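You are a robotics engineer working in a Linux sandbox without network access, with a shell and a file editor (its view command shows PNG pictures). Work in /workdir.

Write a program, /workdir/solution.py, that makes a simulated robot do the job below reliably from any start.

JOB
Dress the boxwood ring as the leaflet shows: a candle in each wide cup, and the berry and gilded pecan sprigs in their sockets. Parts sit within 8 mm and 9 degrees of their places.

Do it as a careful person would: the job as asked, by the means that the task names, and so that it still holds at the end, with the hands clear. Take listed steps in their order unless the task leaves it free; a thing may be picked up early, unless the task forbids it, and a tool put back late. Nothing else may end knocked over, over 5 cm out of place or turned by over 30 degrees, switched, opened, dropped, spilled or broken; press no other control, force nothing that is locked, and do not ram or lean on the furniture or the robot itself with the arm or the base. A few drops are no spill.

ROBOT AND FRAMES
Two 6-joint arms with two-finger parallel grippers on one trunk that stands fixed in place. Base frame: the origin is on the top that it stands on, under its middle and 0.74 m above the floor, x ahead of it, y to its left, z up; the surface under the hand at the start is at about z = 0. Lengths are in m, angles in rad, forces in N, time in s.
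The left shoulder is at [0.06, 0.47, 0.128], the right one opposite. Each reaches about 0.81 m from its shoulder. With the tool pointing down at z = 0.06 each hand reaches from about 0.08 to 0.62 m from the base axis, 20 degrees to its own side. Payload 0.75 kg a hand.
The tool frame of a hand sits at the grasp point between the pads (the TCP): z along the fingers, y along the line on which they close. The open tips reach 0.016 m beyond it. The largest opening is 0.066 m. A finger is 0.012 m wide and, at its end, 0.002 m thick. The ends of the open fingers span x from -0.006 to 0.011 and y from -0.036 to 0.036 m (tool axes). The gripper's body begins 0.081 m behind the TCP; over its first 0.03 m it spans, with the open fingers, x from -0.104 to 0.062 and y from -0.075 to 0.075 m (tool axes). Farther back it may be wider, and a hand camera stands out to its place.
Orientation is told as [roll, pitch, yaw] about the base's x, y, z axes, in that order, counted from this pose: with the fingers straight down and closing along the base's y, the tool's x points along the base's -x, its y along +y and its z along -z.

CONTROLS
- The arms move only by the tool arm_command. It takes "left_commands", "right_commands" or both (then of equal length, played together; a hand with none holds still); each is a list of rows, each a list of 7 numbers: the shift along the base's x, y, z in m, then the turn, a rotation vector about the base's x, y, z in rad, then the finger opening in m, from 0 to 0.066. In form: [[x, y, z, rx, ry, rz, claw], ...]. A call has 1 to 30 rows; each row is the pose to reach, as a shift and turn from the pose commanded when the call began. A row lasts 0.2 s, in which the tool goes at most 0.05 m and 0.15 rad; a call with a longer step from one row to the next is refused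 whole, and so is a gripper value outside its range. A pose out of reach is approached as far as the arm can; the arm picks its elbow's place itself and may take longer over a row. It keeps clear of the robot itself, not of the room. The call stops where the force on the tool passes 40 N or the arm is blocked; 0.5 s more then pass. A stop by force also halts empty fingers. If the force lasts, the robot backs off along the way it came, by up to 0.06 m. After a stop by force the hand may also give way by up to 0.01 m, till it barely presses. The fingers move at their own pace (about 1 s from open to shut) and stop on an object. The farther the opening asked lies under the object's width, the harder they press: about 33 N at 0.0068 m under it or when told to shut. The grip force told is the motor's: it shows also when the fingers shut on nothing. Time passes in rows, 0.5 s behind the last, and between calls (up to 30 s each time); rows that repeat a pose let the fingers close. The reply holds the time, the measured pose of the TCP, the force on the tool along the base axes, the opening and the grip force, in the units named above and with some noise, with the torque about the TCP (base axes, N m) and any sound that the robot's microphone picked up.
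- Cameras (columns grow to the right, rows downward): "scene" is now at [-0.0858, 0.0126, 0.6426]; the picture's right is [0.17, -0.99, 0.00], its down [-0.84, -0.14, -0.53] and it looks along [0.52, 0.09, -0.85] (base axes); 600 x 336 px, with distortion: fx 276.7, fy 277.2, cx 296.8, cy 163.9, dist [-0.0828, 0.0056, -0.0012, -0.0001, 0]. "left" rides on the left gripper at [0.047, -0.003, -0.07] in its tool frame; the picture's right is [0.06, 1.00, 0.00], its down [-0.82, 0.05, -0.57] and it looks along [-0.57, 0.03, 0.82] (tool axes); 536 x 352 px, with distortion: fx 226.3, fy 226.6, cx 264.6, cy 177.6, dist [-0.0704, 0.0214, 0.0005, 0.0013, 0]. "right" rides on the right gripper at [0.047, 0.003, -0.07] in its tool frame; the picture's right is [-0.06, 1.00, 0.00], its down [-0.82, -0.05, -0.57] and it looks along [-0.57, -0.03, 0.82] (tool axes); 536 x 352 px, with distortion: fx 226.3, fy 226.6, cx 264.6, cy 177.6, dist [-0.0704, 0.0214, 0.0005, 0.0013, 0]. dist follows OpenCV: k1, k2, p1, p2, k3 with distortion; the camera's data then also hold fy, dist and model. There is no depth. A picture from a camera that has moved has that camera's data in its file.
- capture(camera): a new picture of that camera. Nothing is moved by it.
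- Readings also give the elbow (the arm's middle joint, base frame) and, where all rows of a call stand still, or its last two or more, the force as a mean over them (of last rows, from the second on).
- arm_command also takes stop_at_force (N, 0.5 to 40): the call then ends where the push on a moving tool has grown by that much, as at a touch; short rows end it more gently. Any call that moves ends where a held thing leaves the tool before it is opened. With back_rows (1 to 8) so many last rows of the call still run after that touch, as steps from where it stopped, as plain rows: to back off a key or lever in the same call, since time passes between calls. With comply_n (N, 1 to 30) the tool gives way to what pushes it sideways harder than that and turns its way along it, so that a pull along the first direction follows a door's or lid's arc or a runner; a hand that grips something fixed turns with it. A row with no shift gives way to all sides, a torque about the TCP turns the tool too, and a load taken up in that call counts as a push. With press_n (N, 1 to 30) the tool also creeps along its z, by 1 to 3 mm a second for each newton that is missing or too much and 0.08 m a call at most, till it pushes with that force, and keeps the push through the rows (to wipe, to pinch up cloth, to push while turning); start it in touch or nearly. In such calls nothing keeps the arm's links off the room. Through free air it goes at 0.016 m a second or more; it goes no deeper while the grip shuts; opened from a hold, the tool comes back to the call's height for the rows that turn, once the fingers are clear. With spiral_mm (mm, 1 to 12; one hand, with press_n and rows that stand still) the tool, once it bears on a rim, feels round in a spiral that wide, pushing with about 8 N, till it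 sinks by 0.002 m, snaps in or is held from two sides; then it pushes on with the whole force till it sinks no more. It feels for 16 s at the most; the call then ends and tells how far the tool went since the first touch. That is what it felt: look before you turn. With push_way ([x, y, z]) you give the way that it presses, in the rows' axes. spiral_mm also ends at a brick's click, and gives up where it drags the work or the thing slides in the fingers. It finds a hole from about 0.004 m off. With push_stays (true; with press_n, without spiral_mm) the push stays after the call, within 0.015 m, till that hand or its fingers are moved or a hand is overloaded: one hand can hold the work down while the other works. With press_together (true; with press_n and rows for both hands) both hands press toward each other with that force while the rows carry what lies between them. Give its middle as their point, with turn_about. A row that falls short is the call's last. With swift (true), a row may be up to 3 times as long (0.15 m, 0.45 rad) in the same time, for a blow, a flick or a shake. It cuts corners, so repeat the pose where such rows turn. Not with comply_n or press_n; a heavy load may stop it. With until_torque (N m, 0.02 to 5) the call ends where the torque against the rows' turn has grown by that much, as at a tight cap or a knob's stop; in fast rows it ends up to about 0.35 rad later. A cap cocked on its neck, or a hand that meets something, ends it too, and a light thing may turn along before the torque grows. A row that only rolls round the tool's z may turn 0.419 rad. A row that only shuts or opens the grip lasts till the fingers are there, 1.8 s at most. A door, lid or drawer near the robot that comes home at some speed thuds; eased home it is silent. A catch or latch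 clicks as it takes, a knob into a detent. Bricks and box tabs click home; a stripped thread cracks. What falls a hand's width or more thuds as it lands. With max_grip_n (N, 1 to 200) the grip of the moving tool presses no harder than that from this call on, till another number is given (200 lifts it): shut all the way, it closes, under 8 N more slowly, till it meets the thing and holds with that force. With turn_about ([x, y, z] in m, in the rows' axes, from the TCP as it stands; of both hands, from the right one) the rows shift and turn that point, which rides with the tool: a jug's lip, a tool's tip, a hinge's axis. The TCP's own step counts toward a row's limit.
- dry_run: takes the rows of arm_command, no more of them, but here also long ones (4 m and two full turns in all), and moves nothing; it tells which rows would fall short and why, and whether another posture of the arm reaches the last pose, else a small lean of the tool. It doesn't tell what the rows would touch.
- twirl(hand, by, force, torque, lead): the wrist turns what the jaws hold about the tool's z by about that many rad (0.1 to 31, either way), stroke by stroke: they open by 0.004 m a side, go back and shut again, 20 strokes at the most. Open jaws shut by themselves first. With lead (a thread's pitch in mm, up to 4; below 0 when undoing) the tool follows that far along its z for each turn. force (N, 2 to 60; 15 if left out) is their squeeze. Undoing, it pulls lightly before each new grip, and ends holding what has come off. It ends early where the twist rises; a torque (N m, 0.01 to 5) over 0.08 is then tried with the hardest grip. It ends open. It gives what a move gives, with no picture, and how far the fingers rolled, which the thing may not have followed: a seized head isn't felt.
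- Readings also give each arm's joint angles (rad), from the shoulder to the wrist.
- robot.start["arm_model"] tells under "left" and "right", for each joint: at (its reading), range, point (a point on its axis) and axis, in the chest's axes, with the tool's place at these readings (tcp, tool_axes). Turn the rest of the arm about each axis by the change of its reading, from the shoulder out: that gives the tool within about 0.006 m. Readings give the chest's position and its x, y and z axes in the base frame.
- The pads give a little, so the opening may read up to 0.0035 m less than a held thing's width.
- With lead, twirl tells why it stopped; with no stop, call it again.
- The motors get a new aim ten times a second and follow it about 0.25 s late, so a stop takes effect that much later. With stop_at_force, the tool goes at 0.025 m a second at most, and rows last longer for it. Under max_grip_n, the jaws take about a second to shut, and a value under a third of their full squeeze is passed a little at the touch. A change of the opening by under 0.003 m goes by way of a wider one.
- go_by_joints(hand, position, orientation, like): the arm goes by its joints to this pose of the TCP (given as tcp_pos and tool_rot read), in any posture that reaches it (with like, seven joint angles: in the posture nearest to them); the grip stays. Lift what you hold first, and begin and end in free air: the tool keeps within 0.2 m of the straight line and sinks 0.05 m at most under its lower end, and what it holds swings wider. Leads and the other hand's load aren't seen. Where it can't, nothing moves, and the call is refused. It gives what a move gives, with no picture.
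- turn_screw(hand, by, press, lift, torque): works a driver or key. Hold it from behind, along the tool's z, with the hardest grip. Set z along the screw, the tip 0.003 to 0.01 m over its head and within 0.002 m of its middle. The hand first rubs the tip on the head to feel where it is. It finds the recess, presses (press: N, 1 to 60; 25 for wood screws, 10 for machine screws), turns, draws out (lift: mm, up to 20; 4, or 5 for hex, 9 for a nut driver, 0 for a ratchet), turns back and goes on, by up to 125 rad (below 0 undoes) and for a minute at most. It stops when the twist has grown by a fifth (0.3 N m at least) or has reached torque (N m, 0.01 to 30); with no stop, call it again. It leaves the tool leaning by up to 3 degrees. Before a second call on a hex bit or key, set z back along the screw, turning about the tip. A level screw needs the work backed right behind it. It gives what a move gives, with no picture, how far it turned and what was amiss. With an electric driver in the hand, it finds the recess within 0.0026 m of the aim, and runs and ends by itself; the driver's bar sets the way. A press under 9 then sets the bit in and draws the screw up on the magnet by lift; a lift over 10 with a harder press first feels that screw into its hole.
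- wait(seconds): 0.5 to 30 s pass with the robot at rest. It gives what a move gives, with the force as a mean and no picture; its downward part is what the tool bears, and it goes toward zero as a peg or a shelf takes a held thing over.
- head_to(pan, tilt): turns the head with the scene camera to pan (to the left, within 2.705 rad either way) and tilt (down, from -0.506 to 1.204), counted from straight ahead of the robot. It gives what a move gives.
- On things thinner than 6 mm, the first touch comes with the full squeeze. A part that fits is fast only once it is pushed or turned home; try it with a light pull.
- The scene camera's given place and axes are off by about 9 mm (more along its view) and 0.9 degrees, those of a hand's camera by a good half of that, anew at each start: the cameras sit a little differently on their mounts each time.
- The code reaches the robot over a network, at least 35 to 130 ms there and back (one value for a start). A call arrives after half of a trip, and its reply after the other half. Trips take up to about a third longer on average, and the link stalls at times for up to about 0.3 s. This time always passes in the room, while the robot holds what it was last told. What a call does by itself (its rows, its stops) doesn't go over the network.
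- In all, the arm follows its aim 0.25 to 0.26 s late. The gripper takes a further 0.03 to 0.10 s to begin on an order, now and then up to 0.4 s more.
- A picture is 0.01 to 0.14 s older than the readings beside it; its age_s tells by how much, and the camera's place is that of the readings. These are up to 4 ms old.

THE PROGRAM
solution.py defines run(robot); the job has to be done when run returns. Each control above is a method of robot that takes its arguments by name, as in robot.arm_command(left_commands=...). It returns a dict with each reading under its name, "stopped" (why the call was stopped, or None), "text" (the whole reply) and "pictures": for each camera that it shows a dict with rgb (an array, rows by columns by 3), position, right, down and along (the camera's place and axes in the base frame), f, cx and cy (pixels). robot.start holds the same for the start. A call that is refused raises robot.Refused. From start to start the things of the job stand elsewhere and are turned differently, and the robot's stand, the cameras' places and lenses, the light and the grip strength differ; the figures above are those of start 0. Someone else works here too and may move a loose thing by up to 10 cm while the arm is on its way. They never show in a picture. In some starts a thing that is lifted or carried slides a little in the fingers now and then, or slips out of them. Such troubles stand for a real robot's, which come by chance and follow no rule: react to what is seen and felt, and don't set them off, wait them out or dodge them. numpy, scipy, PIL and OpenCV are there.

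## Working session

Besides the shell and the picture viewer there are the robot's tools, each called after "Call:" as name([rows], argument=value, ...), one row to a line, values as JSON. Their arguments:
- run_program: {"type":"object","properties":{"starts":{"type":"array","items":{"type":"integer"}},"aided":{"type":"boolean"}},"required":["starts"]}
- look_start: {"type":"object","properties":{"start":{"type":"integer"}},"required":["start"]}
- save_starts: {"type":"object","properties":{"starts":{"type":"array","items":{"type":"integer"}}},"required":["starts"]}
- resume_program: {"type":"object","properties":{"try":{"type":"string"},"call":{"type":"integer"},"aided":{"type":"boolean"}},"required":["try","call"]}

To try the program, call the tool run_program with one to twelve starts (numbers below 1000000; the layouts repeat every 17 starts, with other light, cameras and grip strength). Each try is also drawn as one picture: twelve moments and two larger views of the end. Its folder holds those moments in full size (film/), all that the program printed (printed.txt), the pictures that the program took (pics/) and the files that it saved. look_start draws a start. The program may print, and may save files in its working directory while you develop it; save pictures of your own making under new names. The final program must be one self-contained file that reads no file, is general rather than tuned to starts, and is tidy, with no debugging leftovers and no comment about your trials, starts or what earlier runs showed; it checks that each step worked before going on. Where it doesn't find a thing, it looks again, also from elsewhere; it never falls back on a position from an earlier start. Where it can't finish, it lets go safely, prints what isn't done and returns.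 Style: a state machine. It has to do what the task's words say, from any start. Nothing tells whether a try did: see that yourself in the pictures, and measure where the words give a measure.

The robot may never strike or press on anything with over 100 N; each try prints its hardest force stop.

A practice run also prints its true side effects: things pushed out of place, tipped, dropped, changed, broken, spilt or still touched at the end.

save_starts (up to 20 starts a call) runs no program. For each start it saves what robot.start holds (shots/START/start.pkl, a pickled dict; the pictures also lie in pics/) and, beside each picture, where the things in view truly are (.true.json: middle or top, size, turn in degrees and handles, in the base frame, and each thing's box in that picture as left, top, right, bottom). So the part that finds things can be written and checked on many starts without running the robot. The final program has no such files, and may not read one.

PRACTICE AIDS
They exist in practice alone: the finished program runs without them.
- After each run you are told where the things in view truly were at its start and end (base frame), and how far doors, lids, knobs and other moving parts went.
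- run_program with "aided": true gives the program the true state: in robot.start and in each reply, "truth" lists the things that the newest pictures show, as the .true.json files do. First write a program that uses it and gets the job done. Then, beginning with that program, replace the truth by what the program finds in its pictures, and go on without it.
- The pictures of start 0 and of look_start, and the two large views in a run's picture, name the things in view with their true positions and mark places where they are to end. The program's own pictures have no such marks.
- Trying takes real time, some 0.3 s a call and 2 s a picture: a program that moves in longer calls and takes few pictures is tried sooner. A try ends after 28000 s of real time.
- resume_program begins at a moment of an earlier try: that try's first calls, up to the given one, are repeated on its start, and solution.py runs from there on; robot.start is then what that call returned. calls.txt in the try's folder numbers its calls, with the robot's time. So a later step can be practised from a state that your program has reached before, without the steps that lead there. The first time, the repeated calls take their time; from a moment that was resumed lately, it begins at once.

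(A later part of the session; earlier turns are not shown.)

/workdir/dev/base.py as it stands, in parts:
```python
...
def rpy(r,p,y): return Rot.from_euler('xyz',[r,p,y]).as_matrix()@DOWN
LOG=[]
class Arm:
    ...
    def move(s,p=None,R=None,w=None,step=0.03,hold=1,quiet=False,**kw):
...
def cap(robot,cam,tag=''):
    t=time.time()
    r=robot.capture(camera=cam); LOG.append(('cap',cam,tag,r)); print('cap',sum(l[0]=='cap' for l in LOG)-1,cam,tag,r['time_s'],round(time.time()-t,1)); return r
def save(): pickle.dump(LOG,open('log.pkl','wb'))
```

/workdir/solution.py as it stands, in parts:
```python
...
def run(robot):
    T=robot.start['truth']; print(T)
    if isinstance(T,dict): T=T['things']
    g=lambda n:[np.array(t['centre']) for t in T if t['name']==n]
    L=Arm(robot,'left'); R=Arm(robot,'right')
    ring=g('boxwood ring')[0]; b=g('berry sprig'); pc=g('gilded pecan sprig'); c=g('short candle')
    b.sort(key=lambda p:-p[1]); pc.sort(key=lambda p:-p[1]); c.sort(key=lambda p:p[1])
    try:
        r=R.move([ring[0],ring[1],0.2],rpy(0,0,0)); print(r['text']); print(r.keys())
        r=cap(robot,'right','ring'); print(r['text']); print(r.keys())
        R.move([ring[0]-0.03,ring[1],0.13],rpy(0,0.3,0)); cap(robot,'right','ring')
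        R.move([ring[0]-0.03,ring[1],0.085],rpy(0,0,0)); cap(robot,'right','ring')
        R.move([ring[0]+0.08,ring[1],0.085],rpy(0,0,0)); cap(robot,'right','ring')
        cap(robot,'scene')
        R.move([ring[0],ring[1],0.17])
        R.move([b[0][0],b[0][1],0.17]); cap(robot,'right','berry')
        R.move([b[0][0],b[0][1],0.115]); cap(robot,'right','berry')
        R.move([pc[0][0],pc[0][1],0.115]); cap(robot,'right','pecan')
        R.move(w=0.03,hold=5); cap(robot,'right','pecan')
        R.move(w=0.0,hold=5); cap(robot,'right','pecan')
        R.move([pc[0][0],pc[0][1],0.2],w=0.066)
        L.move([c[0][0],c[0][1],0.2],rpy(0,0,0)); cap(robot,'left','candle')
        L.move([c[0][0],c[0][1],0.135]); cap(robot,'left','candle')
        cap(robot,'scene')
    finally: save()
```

Call:
run_program(starts=[4], aided=true)

```text
start 4: the program crashed; ended at 3 s after 2 calls; force stops 0; side effects: none; picture: runs/003_start4/film.png
truly, at the start (base frame, m): boxwood ring middle [0.241, 0.004, 0.023], turned -102.0 degrees; berry sprig middle [0.236, -0.241, 0.046], turned -86.0 degrees; berry sprig middle [0.241, -0.315, 0.046], turned -86.0 degrees; berry sprig middle [0.246, -0.389, 0.046], turned -86.0 degrees; gilded pecan sprig middle [0.309, -0.236, 0.046], turned -86.0 degrees; gilded pecan sprig middle [0.315, -0.31, 0.046], turned -86.0 degrees; gilded pecan sprig middle [0.32, -0.383, 0.046], turned -86.0 degrees; short candle middle [0.292, 0.337, 0.055], turned -68.0 degrees; short candle middle [0.317, 0.274, 0.055], turned -68.0 degrees; short candle middle [0.342, 0.21, 0.055], turned -68.0 degrees; sprig block middle [0.278, -0.312, 0.013], turned -86.0 degrees; candle block middle [0.317, 0.274, 0.013], turned -68.0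 degrees; candle ring leaflet middle [0.542, -0.007, 0.133], turned -87.0 degrees
truly, at the end (base frame, m): boxwood ring middle [0.241, 0.004, 0.023], turned -102.0 degrees; berry sprig middle [0.236, -0.241, 0.046], turned -86.0 degrees; berry sprig middle [0.241, -0.315, 0.046], turned -86.0 degrees; berry sprig middle [0.246, -0.389, 0.046], turned -86.0 degrees; gilded pecan sprig middle [0.309, -0.236, 0.046], turned -86.0 degrees; gilded pecan sprig middle [0.315, -0.31, 0.046], turned -86.0 degrees; gilded pecan sprig middle [0.32, -0.383, 0.046], turned -86.0 degrees; short candle middle [0.292, 0.337, 0.055], turned -68.0 degrees; short candle middle [0.317, 0.274, 0.055], turned -68.0 degrees; short candle middle [0.342, 0.21, 0.055], turned -68.0 degrees; candle ring leaflet middle [0.542, -0.007, 0.133], turned -87.0 degrees; candle block middle [0.317, 0.274, 0.013], turned -68.0 degrees; sprig block middle [0.278, -0.312, 0.013], turned -86.0 degrees
lock', 'centre': [0.278, -0.312, 0.013], 'size': [0.2, 0.13, 0.026], 'yaw': -86.0, 'tilt': 0, 'foot_top_z': [0.0, 0.026]}, {'name': 'candle block', 'centre': [0.317, 0.274, 0.013], 'size': [0.2, 0.07, 0.026], 'yaw': -68.0, 'tilt': 0, 'foot_top_z': [0.0, 0.026]}, {'name': 'candle ring leaflet', 'centre': [0.542, -0.007, 0.133], 'size': [0.42, 0.193, 0.265], 'yaw': -87.0, 'tilt': 0, 'foot_top_z': [0.0, 0.265]}]
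right cmd [0.241 0.004 0.2  ] err [-1.3 -0.8 -3. ] [-0.9 -0.6  0.4] F [-3.1, -11.0, -4.0] w 0.066 0.0 None [] 3.1 2.0
time_s: 3.1
left_tcp_pos: [0.395, 0.469, 0.2478]
left_tool_rot: [0.003, 0.019, -0.005]
left_ft_force: [-1.3, 0.1, -1.2]
left_wrist_torque: [0.03, -0.06, 0.01]
left_width: 0.066
left_gripper_force: 0.0
left_joint angles: [0.005, -0.066, 0.0, 1.585, -0.003, 1.644, -0.002]
left_elbow: [0.0991, 0.4699, 0.431]
right_tcp_pos: [0.2397, 0.0032, 0.197]
right_tool_rot: [-0.016, -0.01, 0.007]
right_ft_force: [-3.1, -11.0, -4.0]
right_wrist_torque: [0.1, 0.0, 0.09]
right_width: 0.066
right_gripper_force: 0.0
right_joint angles: [1.213, 0.571, 0.0, 0.838, -0.014, 1.745, 1.204]
right_elbow: [0.134, -0.271, 0.348]
right joints allow a turn about the tool's z of: [1.745, -4.189]
chest position: [0.0002, -0.0001, 0.1281]
chest axes: [[1.0, 0.0, 0.0], [0.0, 1.0, 0.0], [0.0, 0.0, 1.0]]
head pan, tilt: [-0.192, 1.166]
dict_keys(['stopped', 'text', 'time_s', 'left_tcp_pos', 'left_tool_rot', 'left_ft_force', 'left_wrist_torque', 'left_width', 'left_gripper_force', 'left_joint angles', 'left_elbow', 'right_tcp_pos', 'right_tool_rot', 'right_ft_force', 'right_wrist_torque', 'right_width', 'right_gripper_force', 'right_joint angles', 'right_elbow', "right joints allow a turn about the tool's z of", 'chest position', 'chest axes', 'head pan, tilt', 'truth', 'pictures'])
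Traceback (most recent call last):
  File "solution.py", line 39, in run
    r=cap(robot,'right','ring'); print(r['text']); print(r.keys())
  File "solution.py", line 28, in cap
    r=robot.capture(camera=cam); LOG.append(('cap',cam,tag,r)); print('cap',sum(l[0]=='cap' for l in LOG)-1,cam,tag,r['time_s'],round(time.time()-t,1)); return r
                                                                                                                    ~^^^^^^^^^^
KeyError: 'time_s'
```

```bash
cd /workdir; sed -i "s/cam,tag,r\['time_s'\],/cam,tag,/" dev/base.py solution.py; sed -i "s/T=robot.start\['truth'\]; print(T)/T=robot.start['truth']/; s/ print(r\['text'\]); print(r.keys())$/ print(r.keys())/" solution.py
```

```text
(no output)
```

Call:
run_program(starts=[4], aided=true)

```text
start 4: the program ran to its end; ended at 24 s after 26 calls; force stops 0; side effects: none; picture: runs/004_start4/film.png
truly, at the start (base frame, m): boxwood ring middle [0.241, 0.004, 0.023], turned -102.0 degrees; berry sprig middle [0.236, -0.241, 0.046], turned -86.0 degrees; berry sprig middle [0.241, -0.315, 0.046], turned -86.0 degrees; berry sprig middle [0.246, -0.389, 0.046], turned -86.0 degrees; gilded pecan sprig middle [0.309, -0.236, 0.046], turned -86.0 degrees; gilded pecan sprig middle [0.315, -0.31, 0.046], turned -86.0 degrees; gilded pecan sprig middle [0.32, -0.383, 0.046], turned -86.0 degrees; short candle middle [0.292, 0.337, 0.055], turned -68.0 degrees; short candle middle [0.317, 0.274, 0.055], turned -68.0 degrees; short candle middle [0.342, 0.21, 0.055], turned -68.0 degrees; sprig block middle [0.278, -0.312, 0.013], turned -86.0 degrees; candle block middle [0.317, 0.274, 0.013], turned -68.0 degrees; candle ring leaflet middle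 [0.542, -0.007, 0.133], turned -87.0 degrees
truly, at the end (base frame, m): boxwood ring middle [0.241, 0.004, 0.023], turned -102.0 degrees; berry sprig middle [0.236, -0.241, 0.046], turned -86.0 degrees; berry sprig middle [0.241, -0.315, 0.046], turned -86.0 degrees; berry sprig middle [0.246, -0.389, 0.046], turned -86.0 degrees; gilded pecan sprig middle [0.309, -0.236, 0.046], turned -86.0 degrees; gilded pecan sprig middle [0.315, -0.31, 0.046], turned -86.0 degrees; gilded pecan sprig middle [0.32, -0.383, 0.046], turned -86.0 degrees; short candle middle [0.292, 0.337, 0.055], turned -68.0 degrees; short candle middle [0.317, 0.274, 0.055], turned -68.0 degrees; short candle middle [0.342, 0.21, 0.055], turned -68.0 degrees; candle block middle [0.317, 0.274, 0.013], turned -68.0 degrees; sprig block middle [0.278, -0.312, 0.013], turned -86.0 degrees; candle ring leaflet middle [0.542, -0.007, 0.133], turned -87.0 degrees
right cmd [0.241 0.004 0.2  ] err [-0.7 -0.6 -3.2] [-1.  -0.1  0.3] F [-3.0, -11.0, -4.1] w 0.066 0.0 None [] 3.2 2.1
dict_keys(['stopped', 'text', 'time_s', 'left_tcp_pos', 'left_tool_rot', 'left_ft_force', 'left_wrist_torque', 'left_width', 'left_gripper_force', 'left_joint angles', 'left_elbow', 'right_tcp_pos', 'right_tool_rot', 'right_ft_force', 'right_wrist_torque', 'right_width', 'right_gripper_force', 'right_joint angles', 'right_elbow', "right joints allow a turn about the tool's z of", 'chest position', 'chest axes', 'head pan, tilt', 'truth', 'pictures'])
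cap 0 right ring 0.9
dict_keys(['stopped', 'text', 'taken', 'truth', 'pictures'])
right cmd [0.211 0.004 0.13 ] err [-2.7  2.6  2.7] [-0.2 -0.9  0.1] F [0.3, 2.3, 2.8] w 0.066 0.1 None [] 4.6 1.0
cap 1 right ring 0.8
right cmd [0.211 0.004 0.085] err [ 0.8 -2.4 -8.9] [-1.3 -0.2  0.3] F [3.8, 8.9, -0.3] w 0.066 0.0 None [] 6.0 0.9
cap 2 right ring 1.2
right cmd [0.321 0.004 0.085] err [-2.6 -3.  -5.6] [-0.8 -0.3 -0. ] F [-4.6, -8.2, -1.4] w 0.066 0.1 None [] 7.6 1.0
cap 3 right ring 0.8
cap 4 scene  0.6
right cmd [0.241 0.004 0.17 ] err [  1.   -1.9 -16. ] [-1.9 -0.   0.3] F [0.8, 3.6, -1.8] w 0.066 0.0 None [] 9.2 0.8
right cmd [ 0.236 -0.241  0.17 ] err [-2.6  1.4  2.6] [-0.3 -0.5 -0.1] F [1.8, 5.7, 1.5] w 0.066 0.0 None [] 11.8 1.4
cap 5 right berry 0.9
right cmd [ 0.236 -0.241  0.115] err [-1.4  2.5  7.8] [ 0.3 -0.9  0. ] F [0.9, 0.9, 3.6] w 0.066 0.2 None [] 13.0 0.8
cap 6 right berry 1.1
right cmd [ 0.309 -0.236  0.115] err [-3.3 -3.4  1.3] [-0.3 -0.2 -0. ] F [-3.9, -4.1, -1.7] w 0.066 0.0 None [] 14.4 0.8
cap 7 right pecan 0.7
right cmd [ 0.309 -0.236  0.115] err [-3.4 -3.   1.5] [-0.3 -0.1 -0. ] F [-3.9, -3.4, -0.5] w 0.03 0.1 None [] 16.6 1.2
cap 8 right pecan 0.8
right cmd [ 0.309 -0.236  0.115] err [-3.3 -2.6  1.3] [-0.2  0.   0. ] F [-4.1, -4.2, -1.2] w 0.0 16.4 None [] 18.8 1.3
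cap 9 right pecan 1.2
right cmd [ 0.309 -0.236  0.2  ] err [-2.1 -2.4 -7. ] [-1.2  0.8 -0.1] F [-0.3, -0.3, -3.8] w 0.066 0.1 None [] 20.2 1.0
left cmd [0.342 0.21  0.2  ] err [-1.5  1.8 -0.8] [ 0.9 -0.1 -0.2] F [-4.4, 4.9, -1.4] w 0.066 0.0 None [] 22.8 1.7
cap 10 left candle 1.0
left cmd [0.342 0.21  0.135] err [-1.6  1.9  4.4] [ 0.3 -0.6 -0.2] F [0.8, -0.7, 3.1] w 0.066 0.0 None [] 24.1 1.0
cap 11 left candle 1.1
cap 12 scene  0.7
```

```bash
cd /workdir; ls runs/004_start4 runs/004_start4/pics; head -5 runs/004_start4/calls.txt | cut -c1-200; cat > dev/sheet.py <<'EOF'
import sys,cv2,glob,numpy as np,os
def sheet(ims,cols=3,out='/workdir/v/a.png',labels=None,scale=1):
    h=max(i.shape[0] for i in ims); w=max(i.shape[1] for i in ims)
    o=[]
    for k,i in enumerate(ims):
        c=np.zeros((h,w,3),np.uint8); c[:i.shape[0],:i.shape[1]]=i
        if scale!=1: c=cv2.resize(c,None,fx=scale,fy=scale,interpolation=cv2.INTER_CUBIC if scale>1 else cv2.INTER_AREA)
        if labels: cv2.putText(c,str(labels[k]),(4,16),0,0.5,(255,255,0),1,cv2.LINE_AA)
        o.append(c)
    while len(o)%cols: o.append(o[0]*0)
    cv2.imwrite(out,np.vstack([np.hstack(o[r:r+cols]) for r in range(0,len(o),cols)]))
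if __name__=='__main__':
    fs=sorted(glob.glob(glob.glob(f'/workdir/runs/{sys.argv[1]}_*')[0]+'/pics/*.png'))
    idx=eval(sys.argv[2]) if len(sys.argv)>2 else range(len(fs))
    fs=[fs[i] for i in idx]
    sheet([cv2.imread(f) for f in fs],int(sys.argv[3]) if len(sys.argv)>3 else 3,labels=[os.path.basename(f) for f in fs],scale=float(sys.argv[4]) if len(sys.argv)>4 else 1)
EOF
python3 dev/sheet.py 004 "range(12)"
```

```text
runs/004_start4:
calls.txt
film
film.png
log.pkl
pics
printed.txt
solution.py

runs/004_start4/pics:
000_left.json
000_left.png
000_right.json
000_right.png
000_scene.json
000_scene.png
002_right.json
002_right.png
004_right.json
004_right.png
007_right.json
007_right.png
009_right.json
009_right.png
010_scene.json
010_scene.png
013_right.json
013_right.png
016_right.json
016_right.png
018_right.json
018_right.png
020_right.json
020_right.png
023_right.json
023_right.png
026_left.json
026_left.png
029_left.json
029_left.png
030_scene.json
030_scene.png
1 3.2 s arm_command
2 3.2 s capture
3 4.6 s arm_command
4 4.6 s capture
5 6.0 s arm_command
```

View /workdir/v/a.png

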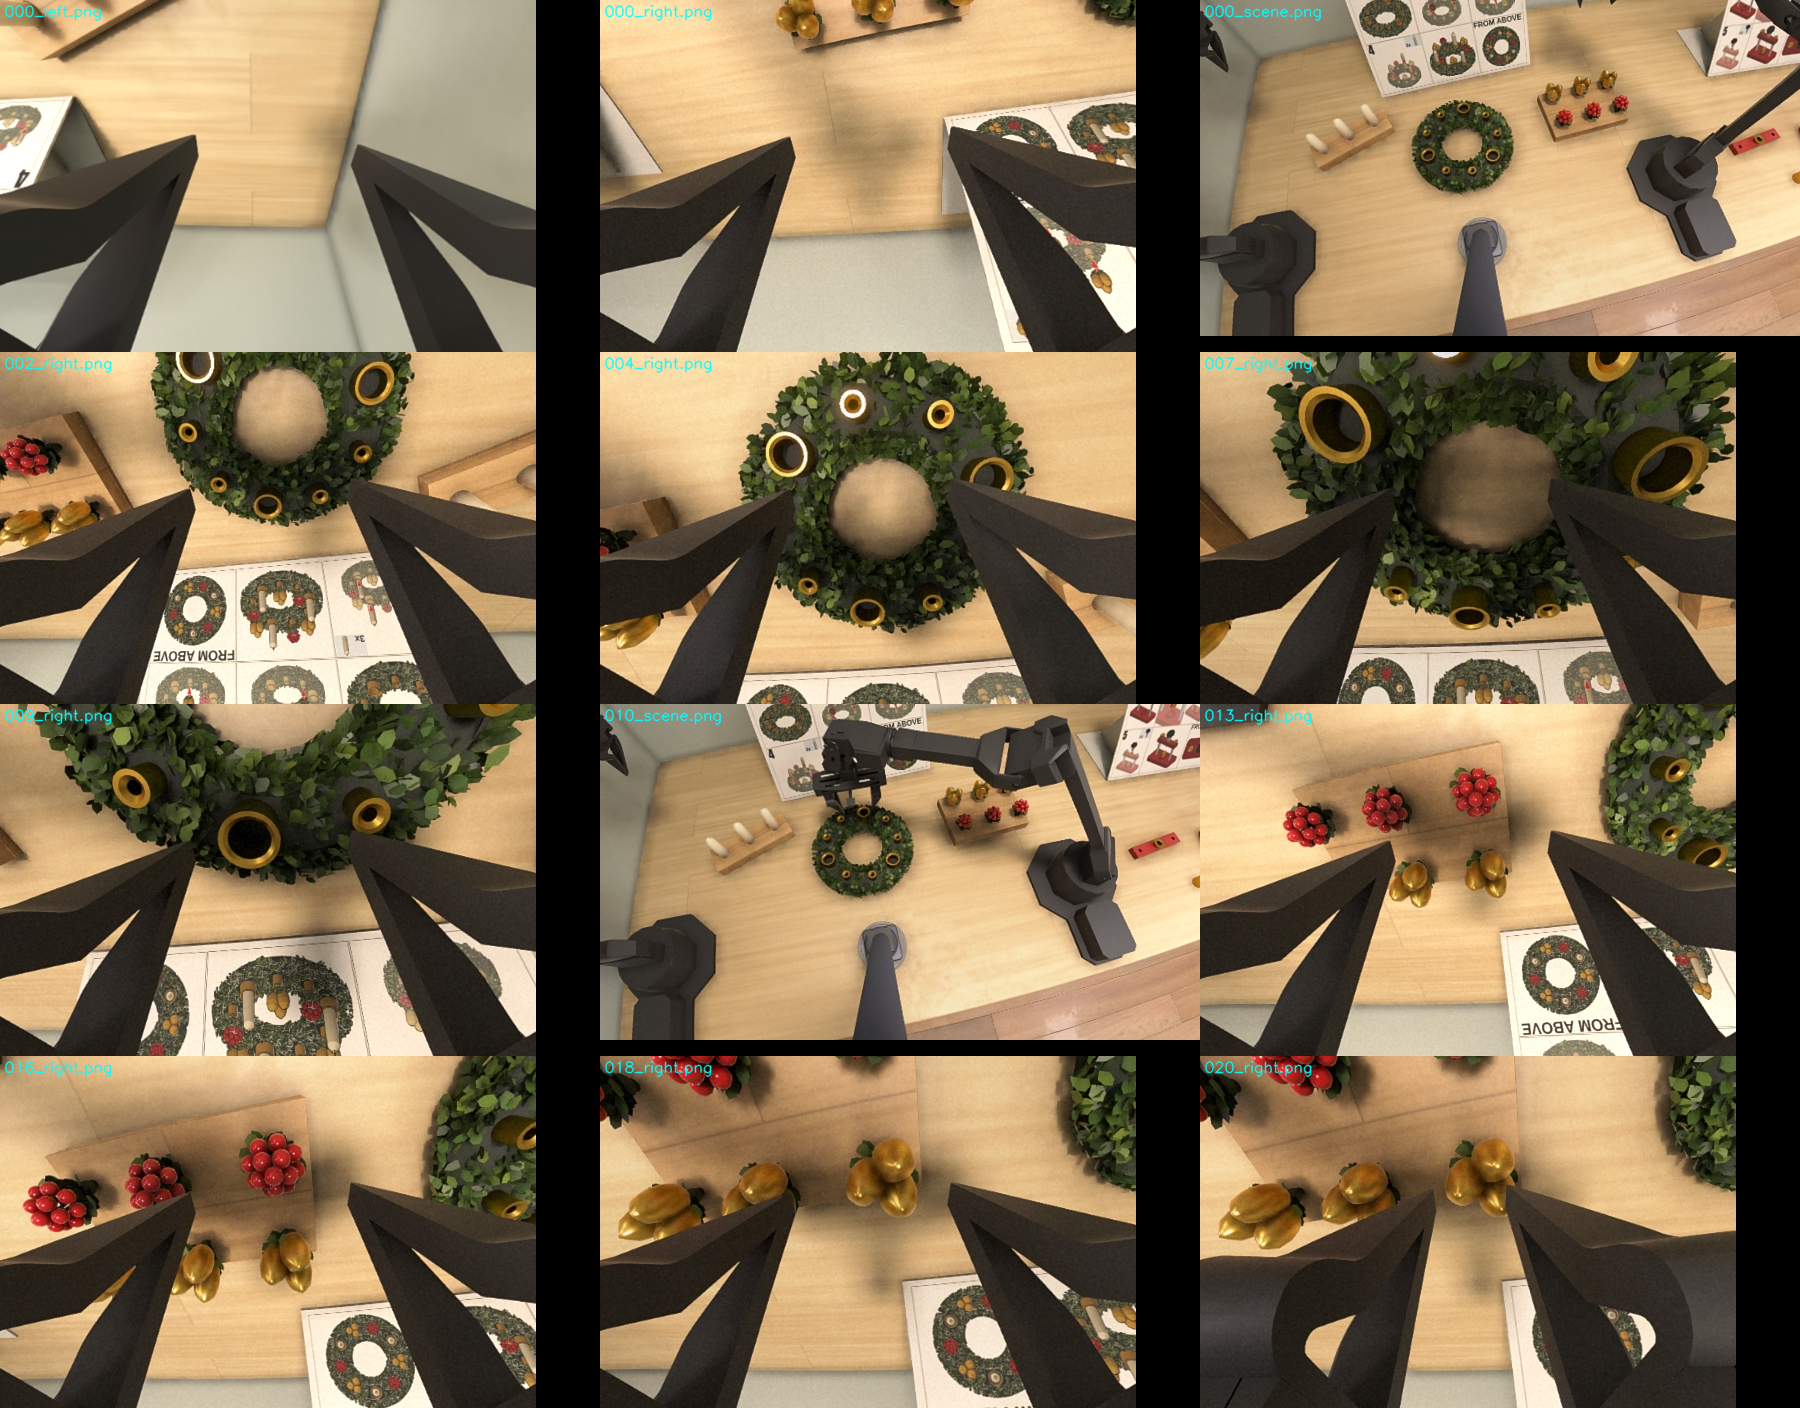

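View /workdir/runs/004_start4/film.png

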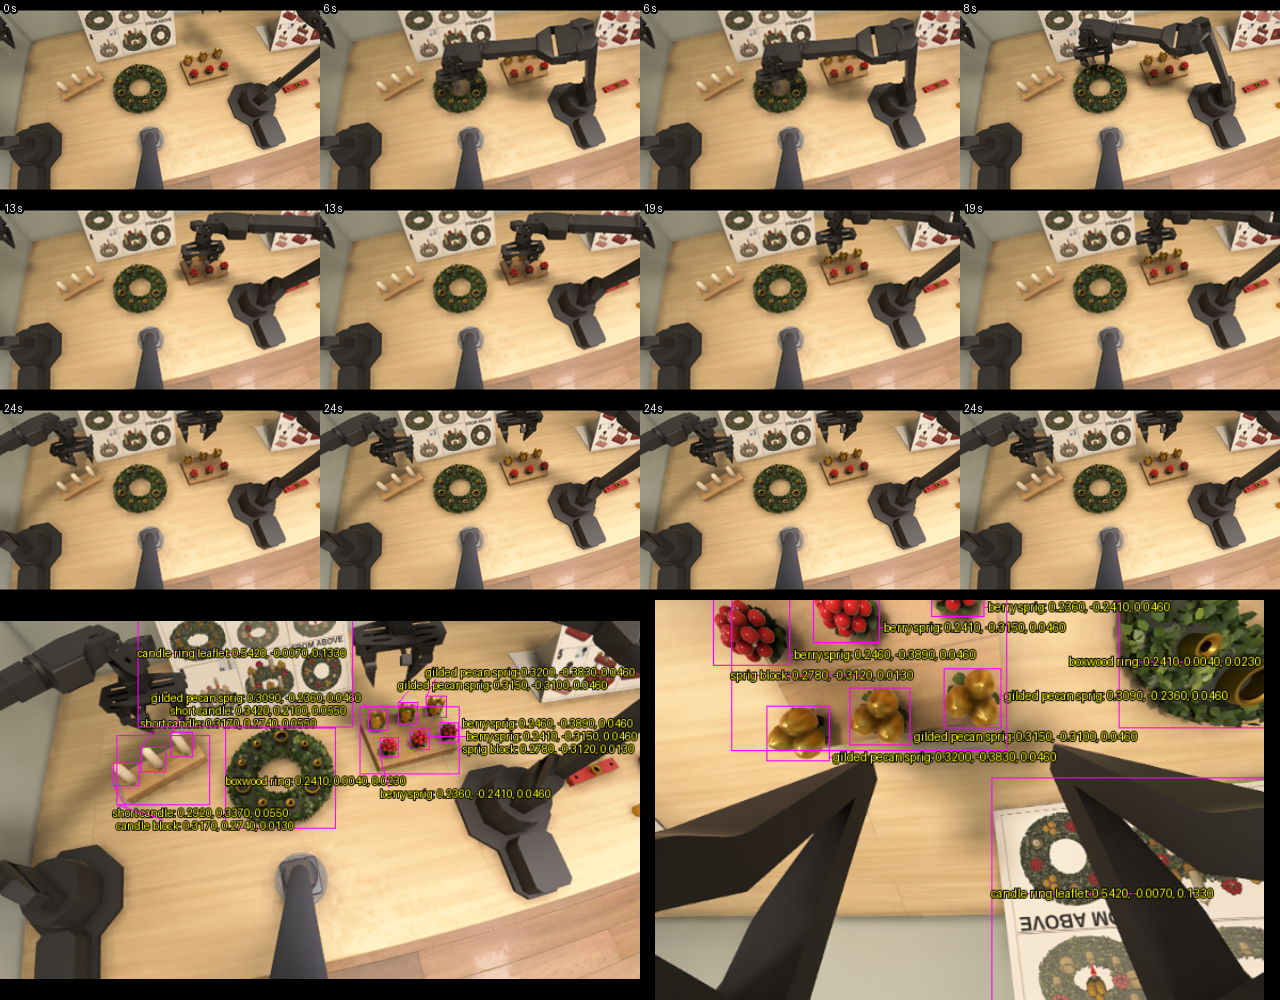

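```bash
cd /workdir; python3 -c "
import pickle
L=pickle.load(open('runs/004_start4/log.pkl','rb'))
c=[l for l in L if l[0]=='cap'][0][3]
print(c['text'],c['taken'],c['truth'][:2]); print({k:v for k,v in c['pictures']['right'].items() if k!='rgb'})
"
cat dev/base.py - > solution.py <<'EOF'
def run(robot):
    T=robot.start['truth']
    g=lambda n:[np.array(t['centre']) for t in T if t['name']==n]
    L=Arm(robot,'left'); R=Arm(robot,'right')
    LOG.append(('start',robot.start))
    ring=g('boxwood ring')[0]; b=g('berry sprig'); pc=g('gilded pecan sprig'); c=g('short candle')
    rng=np.random.default_rng(1)
    try:
        L.move([0.3,0.3,0.25],rpy(0,0,0))
        for A,sg in((R,1),(L,-1)):
            A.move([ring[0],ring[1],0.22],rpy(0,0,0))
            for k in range(22):
                yaw=sg*rng.uniform(-0.3,1.6); pitch=rng.uniform(-0.4,0.6); roll=rng.uniform(-0.2,0.2)
                Rm=rpy(roll,pitch,yaw)
                d=rng.uniform(0.2,0.32)
                ray=Rm@np.array([-0.22,0,0.975]); cam=np.array([ring[0],ring[1],0.04])-d*ray
                p=cam-Rm@np.array([0.047,0,-0.07])
                A.move(p,Rm,hold=2); cap(robot,A.side,'ring')
            A.move([0.3,-0.3*sg,0.25],rpy(0,0,0))
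        cap(robot,'scene')
    finally: save()
EOF
```

```text
taken  [{'name': 'boxwood ring', 'centre': [0.241, 0.004, 0.023], 'size': [0.242, 0.238, 0.046], 'yaw': -102.0, 'tilt': 0, 'foot_top_z': [0.0, 0.046]}, {'name': 'berry sprig', 'centre': [0.236, -0.241, 0.046], 'size': [0.042, 0.042, 0.076], 'yaw': -86.0, 'tilt': 0, 'foot_top_z': [0.008, 0.084]}]
{'position': array([0.1924, 0.0075, 0.2672]), 'right': array([ 0.0547,  0.9983, -0.0186]), 'down': array([ 0.8165, -0.034 ,  0.5764]), 'along': array([ 0.5747, -0.0467, -0.817 ]), 'f': 226.3, 'cx': 264.6, 'cy': 177.6, 'fy': 226.6, 'dist': array([-0.0704,  0.0214,  0.0005,  0.0013,  0.    ]), 'model': 'radial', 'age_s': 0.05}
```

Call:
run_program(starts=[2,7,13], aided=true)

```text
start 2: the program ran to its end; ended at 116 s after 94 calls; force stops 0; side effects: none; picture: runs/005_start2/film.png
truly, at the start (base frame, m): boxwood ring middle [0.306, 0.026, 0.023], turned -95.0 degrees; berry sprig middle [0.209, -0.183, 0.046], turned -106.0 degrees; berry sprig middle [0.189, -0.254, 0.046], turned -106.0 degrees; berry sprig middle [0.168, -0.325, 0.046], turned -106.0 degrees; gilded pecan sprig middle [0.28, -0.203, 0.046], turned -106.0 degrees; gilded pecan sprig middle [0.26, -0.274, 0.046], turned -106.0 degrees; gilded pecan sprig middle [0.239, -0.346, 0.046], turned -106.0 degrees; short candle middle [0.251, 0.366, 0.055], turned -86.0 degrees; short candle middle [0.255, 0.298, 0.055], turned -86.0 degrees; short candle middle [0.26, 0.23, 0.055], turned -86.0 degrees; candle ring leaflet middle [0.589, -0.024, 0.133], turned -88.0 degrees; sprig block middle [0.224, -0.264, 0.013], turned -106.0 degrees; candle block middle [0.255, 0.298, 0.013], turned -86.0 degrees
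truly, at the end (base frame, m): boxwood ring middle [0.306, 0.026, 0.023], turned -95.0 degrees; berry sprig middle [0.209, -0.183, 0.046], turned -106.0 degrees; berry sprig middle [0.189, -0.254, 0.046], turned -106.0 degrees; berry sprig middle [0.168, -0.325, 0.046], turned -106.0 degrees; gilded pecan sprig middle [0.28, -0.203, 0.046], turned -106.0 degrees; gilded pecan sprig middle [0.26, -0.274, 0.046], turned -106.0 degrees; gilded pecan sprig middle [0.239, -0.346, 0.046], turned -106.0 degrees; short candle middle [0.251, 0.366, 0.055], turned -86.0 degrees; short candle middle [0.255, 0.298, 0.055], turned -86.0 degrees; short candle middle [0.26, 0.23, 0.055], turned -86.0 degrees; sprig block middle [0.224, -0.264, 0.013], turned -106.0 degrees; candle block middle [0.255, 0.298, 0.013], turned -86.0 degrees; cracker bridge middle [0.145, -0.69, 0.012], turned -84.0 degrees
eft ring 1.3
left cmd [0.2964 0.0174 0.2181] err [-14.4  16.4  -8.5] [ -4.3  -4.9 -28.4] F [5.5, -10.3, 4.0] w 0.066 0.0 None [] 81.9 1.3
cap 29 left ring 1.1
left cmd [ 0.3396 -0.0318  0.194 ] err [-39.9  41.5  10.3] [-19.3  -6.2 -15.5] F [-2.4, 4.8, -1.4] w 0.066 0.0 None [] 83.1 1.1
cap 30 left ring 0.9
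left cmd [0.3121 0.0494 0.1868] err [-40.3  40.7   8.2] [-11.9 -18.5 -13.7] F [2.7, -6.5, 1.9] w 0.066 0.0 None [] 85.4 1.6
cap 31 left ring 1.5
left cmd [0.2816 0.0468 0.2302] err [-38.5  45.    5.6] [ -3.8 -20.7 -14.7] F [-0.3, 2.3, -3.8] w 0.066 0.2 None [] 87.0 1.1
cap 32 left ring 1.0
left cmd [ 0.2827 -0.0365  0.2439] err [-36.3  43.4  11.2] [-18.1   8.2 -15.9] F [-3.1, 11.5, -6.5] w 0.066 0.1 None [] 90.4 2.5
cap 33 left ring 1.7
left cmd [ 0.3506 -0.0439  0.2041] err [-99.2  47.7  44.4] [-27.3  -3.2 -51.1] F [-2.0, 5.0, -1.5] w 0.066 0.1 None [] 91.4 0.8
cap 34 left ring 0.8
left cmd [0.3152 0.0437 0.1791] err [-95.6  46.7  43.1] [ 12.9 -30.6 -47.9] F [2.2, -6.2, 2.5] w 0.066 0.0 None [] 94.5 1.7
cap 35 left ring 0.8
left cmd [3.677e-01 3.000e-04 2.450e-01] err [-99.5  48.9  43. ] [-24.5 -19.2 -48.5] F [-3.4, 6.6, -4.6] w 0.066 0.1 None [] 97.1 1.5
cap 36 left ring 1.4
left cmd [0.2478 0.0334 0.2018] err [-96.7  47.2  43.6] [  8.4 -28.5 -50.1] F [1.1, -6.6, 1.9] w 0.066 0.0 None [] 99.3 1.4
cap 37 left ring 0.9
left cmd [0.3869 0.037  0.235 ] err [-98.3  49.9  44.2] [-17.3 -30.1 -46.1] F [-5.6, 6.9, -6.0] w 0.066 0.1 None [] 101.9 1.7
cap 38 left ring 0.9
left cmd [0.2865 0.0511 0.262 ] err [-96.2  45.2  43.8] [ 10.3 -32.8 -47.1] F [1.5, -7.3, 3.7] w 0.066 0.0 None [] 103.9 1.3
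cap 39 left ring 1.2
left cmd [ 0.3912 -0.0256  0.2211] err [-108.1   55.7   47.5] [-26.7 -17.9 -47.4] F [-3.4, 5.7, -3.1] w 0.066 0.0 None [] 105.9 1.3
cap 40 left ring 0.8
left cmd [0.279  0.061  0.2719] err [-107.7   54.7   49. ] [ -7.9 -34.8 -45.1] F [1.8, -5.5, 3.3] w 0.066 0.0 None [] 108.3 1.5
cap 41 left ring 0.8
left cmd [0.3911 0.0017 0.1819] err [-109.3   58.3   47.8] [-19.6 -23.4 -48.9] F [-3.9, 9.9, -5.4] w 0.066 0.0 None [] 111.0 1.6
cap 42 left ring 1.2
left cmd [0.3046 0.0423 0.2235] err [-105.4   56.5   47.5] [-17.9 -29.2 -45.2] F [2.4, -5.2, 1.8] w 0.066 0.0 None [] 113.8 1.9
cap 43 left ring 1.0
left cmd [0.3  0.3  0.25] err [-102.7  -57.4   36.1] [  5.3 -32.9 -69.4] F [-0.5, 2.4, -2.5] w 0.066 0.0 stopped in row 7 (left hand): the arm was blocked (upper arm on something outside); the commanded pose is now the measured one [] 115.7 1.3
cap 44 scene  0.9

start 7: the program ran to its end; ended at 123 s after 94 calls; force stops 0; side effects: none; picture: runs/005_start7/film.png
truly, at the start (base frame, m): boxwood ring middle [0.239, 0.045, 0.023], turned -80.0 degrees; berry sprig middle [0.261, -0.147, 0.046], turned -88.0 degrees; berry sprig middle [0.263, -0.221, 0.046], turned -88.0 degrees; berry sprig middle [0.266, -0.295, 0.046], turned -88.0 degrees; gilded pecan sprig middle [0.335, -0.144, 0.046], turned -88.0 degrees; gilded pecan sprig middle [0.337, -0.218, 0.046], turned -88.0 degrees; gilded pecan sprig middle [0.34, -0.292, 0.046], turned -88.0 degrees; short candle middle [0.401, 0.38, 0.055], turned -121.0 degrees; short candle middle [0.366, 0.322, 0.055], turned -121.0 degrees; short candle middle [0.33, 0.264, 0.055], turned -121.0 degrees; sprig block middle [0.3, -0.219, 0.013], turned -88.0 degrees; candle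 ring leaflet middle [0.573, 0.098, 0.133], turned -89.0 degrees; candle block middle [0.366, 0.322, 0.013], turned -121.0 degrees
truly, at the end (base frame, m): boxwood ring middle [0.239, 0.045, 0.023], turned -80.0 degrees; berry sprig middle [0.261, -0.147, 0.046], turned -88.0 degrees; berry sprig middle [0.263, -0.221, 0.046], turned -88.0 degrees; berry sprig middle [0.266, -0.295, 0.046], turned -88.0 degrees; gilded pecan sprig middle [0.335, -0.144, 0.046], turned -88.0 degrees; gilded pecan sprig middle [0.337, -0.218, 0.046], turned -88.0 degrees; gilded pecan sprig middle [0.34, -0.292, 0.046], turned -88.0 degrees; short candle middle [0.401, 0.38, 0.055], turned -121.0 degrees; short candle middle [0.366, 0.322, 0.055], turned -121.0 degrees; short candle middle [0.33, 0.264, 0.055], turned -121.0 degrees; sprig block middle [0.3, -0.219, 0.013], turned -88.0 degrees; candle block middle [0.366, 0.322, 0.013], turned -121.0 degrees; cracker bridge middle [0.145, -0.69, 0.012], turned -84.0 degrees
 28 left ring 1.5
left cmd [0.2294 0.0364 0.2181] err [ 0.  -1.3 -4. ] [0.5 0.7 0.3] F [4.4, -10.0, 2.6] w 0.0661 0.0 None [] 87.2 1.2
cap 29 left ring 1.1
left cmd [ 0.2726 -0.0128  0.194 ] err [-24.5  27.4  16.5] [ -8.7 -10.1  12.8] F [-3.7, 5.5, -2.2] w 0.0661 0.0 None [] 88.6 0.9
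cap 30 left ring 1.0
left cmd [0.2451 0.0684 0.1868] err [-24.2  27.3  13.5] [-8.5 -5.9 14.5] F [2.9, -5.8, 1.3] w 0.0661 0.0 None [] 91.0 1.5
cap 31 left ring 1.8
left cmd [0.2146 0.0658 0.2302] err [-24.   31.3  15.3] [-6.9 -9.8 13.3] F [0.1, 5.8, -3.8] w 0.0661 0.1 None [] 92.8 1.3
cap 32 left ring 1.3
left cmd [ 0.2157 -0.0175  0.2439] err [-22.6  28.3  14.4] [-13.3  -0.2  12.9] F [-1.9, 8.2, -4.3] w 0.0661 0.0 None [] 96.3 2.3
cap 33 left ring 1.3
left cmd [ 0.2836 -0.0249  0.2041] err [-90.6  35.6  54.2] [-18.7 -10.7 -28.2] F [-1.9, 7.5, -4.0] w 0.0661 0.0 None [] 97.3 0.6
cap 34 left ring 0.8
left cmd [0.2482 0.0627 0.1791] err [-91.5  34.5  51.4] [ 13.4 -24.9 -24.2] F [0.7, -7.2, 1.2] w 0.0661 0.0 None [] 100.5 1.8
cap 35 left ring 1.0
left cmd [0.3007 0.0193 0.245 ] err [-94.   37.1  54.1] [-14.9 -20.3 -25.4] F [-3.8, 8.1, -6.2] w 0.0661 0.0 None [] 103.2 1.6
cap 36 left ring 1.3
left cmd [0.1808 0.0524 0.2018] err [-94.6  34.7  51.3] [  2.3 -24.9 -26.8] F [-0.8, -5.6, 2.2] w 0.0661 0.1 None [] 105.6 1.3
cap 37 left ring 0.9
left cmd [0.3199 0.056  0.235 ] err [-93.2  37.5  53.6] [ -6.9 -26.2 -23.9] F [-3.5, 6.5, -5.5] w 0.0661 0.0 None [] 108.4 1.6
cap 38 left ring 1.0
left cmd [0.2195 0.0701 0.262 ] err [-93.4  33.3  52.3] [  9.6 -26.9 -23.4] F [0.2, -7.0, 4.0] w 0.0661 0.1 None [] 110.5 1.3
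cap 39 left ring 1.1
left cmd [ 0.3242 -0.0066  0.2211] err [-104.    44.    56.4] [-15.  -21.5 -25.6] F [-4.1, 11.1, -6.8] w 0.0661 0.0 None [] 112.7 1.5
cap 40 left ring 0.9
left cmd [0.212  0.08   0.2719] err [-103.6   41.4   57.6] [ -8.  -29.2 -21.2] F [-0.7, -6.3, 3.2] w 0.0661 0.1 None [] 115.1 1.5
cap 41 left ring 1.0
left cmd [0.3241 0.0207 0.1819] err [-105.2   47.    56.6] [ -7.4 -24.  -27.1] F [-2.4, 7.9, -4.4] w 0.0661 0.1 None [] 117.8 1.7
cap 42 left ring 1.3
left cmd [0.2376 0.0613 0.2235] err [-103.7   43.1   56.8] [-15.6 -24.8 -21.2] F [1.0, -4.5, 3.7] w 0.0661 0.0 None [] 120.8 1.8
cap 43 left ring 1.2
left cmd [0.3  0.3  0.25] err [-124.9  -26.8   51. ] [  6.  -28.4 -39.1] F [0.8, 2.4, -1.9] w 0.0661 0.1 stopped in row 9 (left hand): the arm was blocked (upper arm on something outside); the commanded pose is now the measured one [] 123.2 1.2
cap 44 scene  0.9

start 13: the program ran to its end; ended at 124 s after 94 calls; force stops 0; side effects: none; picture: runs/005_start13/film.png
truly, at the start (base frame, m): boxwood ring middle [0.256, 0.032, 0.023], turned -89.0 degrees; berry sprig middle [0.2, -0.221, 0.046], turned -101.0 degrees; berry sprig middle [0.186, -0.294, 0.046], turned -101.0 degrees; berry sprig middle [0.172, -0.366, 0.046], turned -101.0 degrees; gilded pecan sprig middle [0.273, -0.235, 0.046], turned -101.0 degrees; gilded pecan sprig middle [0.259, -0.307, 0.046], turned -101.0 degrees; gilded pecan sprig middle [0.245, -0.38, 0.046], turned -101.0 degrees; short candle middle [0.22, 0.378, 0.055], turned -78.0 degrees; short candle middle [0.235, 0.311, 0.055], turned -78.0 degrees; short candle middle [0.249, 0.245, 0.055], turned -78.0 degrees; candle ring leaflet middle [0.57, -0.018, 0.133], turned -93.0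 degrees; sprig block middle [0.223, -0.3, 0.013], turned -101.0 degrees; candle block middle [0.235, 0.311, 0.013], turned -78.0 degrees
truly, at the end (base frame, m): boxwood ring middle [0.256, 0.032, 0.023], turned -89.0 degrees; berry sprig middle [0.2, -0.221, 0.046], turned -101.0 degrees; berry sprig middle [0.186, -0.294, 0.046], turned -101.0 degrees; berry sprig middle [0.172, -0.366, 0.046], turned -101.0 degrees; gilded pecan sprig middle [0.273, -0.235, 0.046], turned -101.0 degrees; gilded pecan sprig middle [0.259, -0.307, 0.046], turned -101.0 degrees; gilded pecan sprig middle [0.245, -0.38, 0.046], turned -101.0 degrees; short candle middle [0.235, 0.311, 0.055], turned -78.0 degrees; short candle middle [0.249, 0.245, 0.055], turned -78.0 degrees; sprig block middle [0.223, -0.3, 0.013], turned -101.0 degrees; candle block middle [0.235, 0.311, 0.013], turned -78.0 degrees; cracker bridge middle [0.095, -0.74, 0.012], turned -84.0 degrees
2
cap 28 left ring 1.5
left cmd [0.2464 0.0234 0.2181] err [-5.   5.3 -3.8] [ -1.3  -1.4 -11.9] F [3.9, -10.6, 2.6] w 0.066 0.0 None [] 88.0 1.4
cap 29 left ring 1.0
left cmd [ 0.2896 -0.0258  0.194 ] err [-30.5  33.8  14.4] [-13.   -8.5   1.1] F [-2.5, 5.9, -1.4] w 0.066 0.0 None [] 89.3 1.2
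cap 30 left ring 1.0
left cmd [0.2621 0.0554 0.1868] err [-27.6  34.7  12.3] [-10.  -11.3   3.2] F [3.9, -6.4, 1.5] w 0.066 0.0 None [] 91.8 1.6
cap 31 left ring 1.3
left cmd [0.2316 0.0528 0.2302] err [-28.8  38.3  13. ] [ -5.9 -14.4   1.7] F [-0.4, 6.4, -3.7] w 0.066 0.0 None [] 93.5 0.9
cap 32 left ring 0.9
left cmd [ 0.2327 -0.0305  0.2439] err [-25.8  34.6  15.1] [-15.4   3.4   0.8] F [-2.5, 8.5, -4.2] w 0.066 0.0 None [] 97.1 2.1
cap 33 left ring 1.6
left cmd [ 0.3006 -0.0379  0.2041] err [-92.4  40.6  51.3] [-22.5  -7.5 -37.9] F [-1.5, 0.4, 0.5] w 0.066 0.2 None [] 98.2 0.8
cap 34 left ring 0.8
left cmd [0.2652 0.0497 0.1791] err [-92.2  41.5  48.9] [ 13.2 -27.3 -33.2] F [1.1, -5.9, 2.3] w 0.066 0.1 None [] 101.4 2.1
cap 35 left ring 1.0
left cmd [0.3177 0.0063 0.245 ] err [-94.   43.7  50.3] [-18.8 -20.1 -34.4] F [-2.7, 8.4, -7.0] w 0.066 0.1 None [] 104.1 1.5
cap 36 left ring 1.2
left cmd [0.1978 0.0394 0.2018] err [-92.6  43.2  46.3] [  4.6 -26.2 -36. ] F [-1.5, -6.2, 2.3] w 0.066 0.0 None [] 106.5 1.5
cap 37 left ring 1.0
left cmd [0.3369 0.043  0.235 ] err [-92.1  45.1  50.6] [-10.9 -28.  -32.6] F [-3.5, 6.7, -5.3] w 0.066 0.0 None [] 109.2 1.5
cap 38 left ring 1.0
left cmd [0.2365 0.0571 0.262 ] err [-91.1  38.   49.8] [ 10.  -29.2 -32.9] F [0.4, -5.3, 3.1] w 0.066 0.1 None [] 111.3 1.3
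cap 39 left ring 1.3
left cmd [ 0.3412 -0.0196  0.2211] err [-102.8   48.6   52.1] [-19.8 -19.6 -34.2] F [-0.9, 2.3, -1.2] w 0.066 0.0 None [] 113.6 1.5
cap 40 left ring 1.0
left cmd [0.229  0.067  0.2719] err [-100.7   48.8   54. ] [ -7.9 -31.1 -31.1] F [0.5, -5.5, 3.5] w 0.066 0.1 None [] 116.1 1.7
cap 41 left ring 1.0
left cmd [0.3411 0.0077 0.1819] err [-106.1   52.3   53.7] [-12.4 -23.6 -36.2] F [-2.9, 8.7, -3.9] w 0.066 0.2 None [] 118.8 1.5
cap 42 left ring 1.3
left cmd [0.2546 0.0483 0.2235] err [-101.4   48.9   53.5] [-16.3 -26.2 -31.1] F [1.1, -6.5, 3.1] w 0.066 0.1 None [] 121.8 1.7
cap 43 left ring 1.0
left cmd [0.3  0.3  0.25] err [-132.2 -123.5   35.4] [ -0.3 -31.6 -67.5] F [0.0, -1.2, -0.7] w 0.066 0.1 stopped in row 5 (left hand): the arm was blocked (upper arm on something outside); the commanded pose is now the measured one [] 123.5 1.1
cap 44 scene  0.9
```

```bash
cd /workdir; python3 -c "
import pickle,numpy as np
for s in (7,):
  L=pickle.load(open(f'runs/005_start{s}/log.pkl','rb'))
  for l in L:
    if l[0]=='move':
        t=[x for x in l[5]['text'].split('\n') if x.split(':')[0] not in l[5]]
        if t: print(l[1],l[2].round(3),l[5][l[1]+'_joint angles'],l[5][l[1]+'_elbow'],t)
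  ks=set(); [ks.update(l[5].keys()) for l in L if l[0]=='move']; print(ks)
"

```

```text
{'left hand out of reach, approached as far as the arm can', 'left_width', 'right hand out of reach, approached as far as the arm can', 'time_s', 'right_wrist_torque', 'the left upper arm leant on something, up to 38 N', 'chest axes', 'hardest press of base, trunk or arm so far', 'left_gripper_force', 'left_tcp_pos', 'right_tool_rot', 'chest position', 'stopped in row 9 (left hand)', 'left_tool_rot', 'stops so far', 'right_gripper_force', "left joints allow a turn about the tool's z of", 'right_tcp_pos', "right joints allow a turn about the tool's z of", 'stopped', 'left_elbow', 'right_ft_force', 'head pan, tilt', 'right_elbow', 'left_ft_force', 'left_mean force', 'left_joint angles', 'text', 'truth', 'right_mean force', 'left_wrist_torque', 'right_joint angles', 'right_width'}
```

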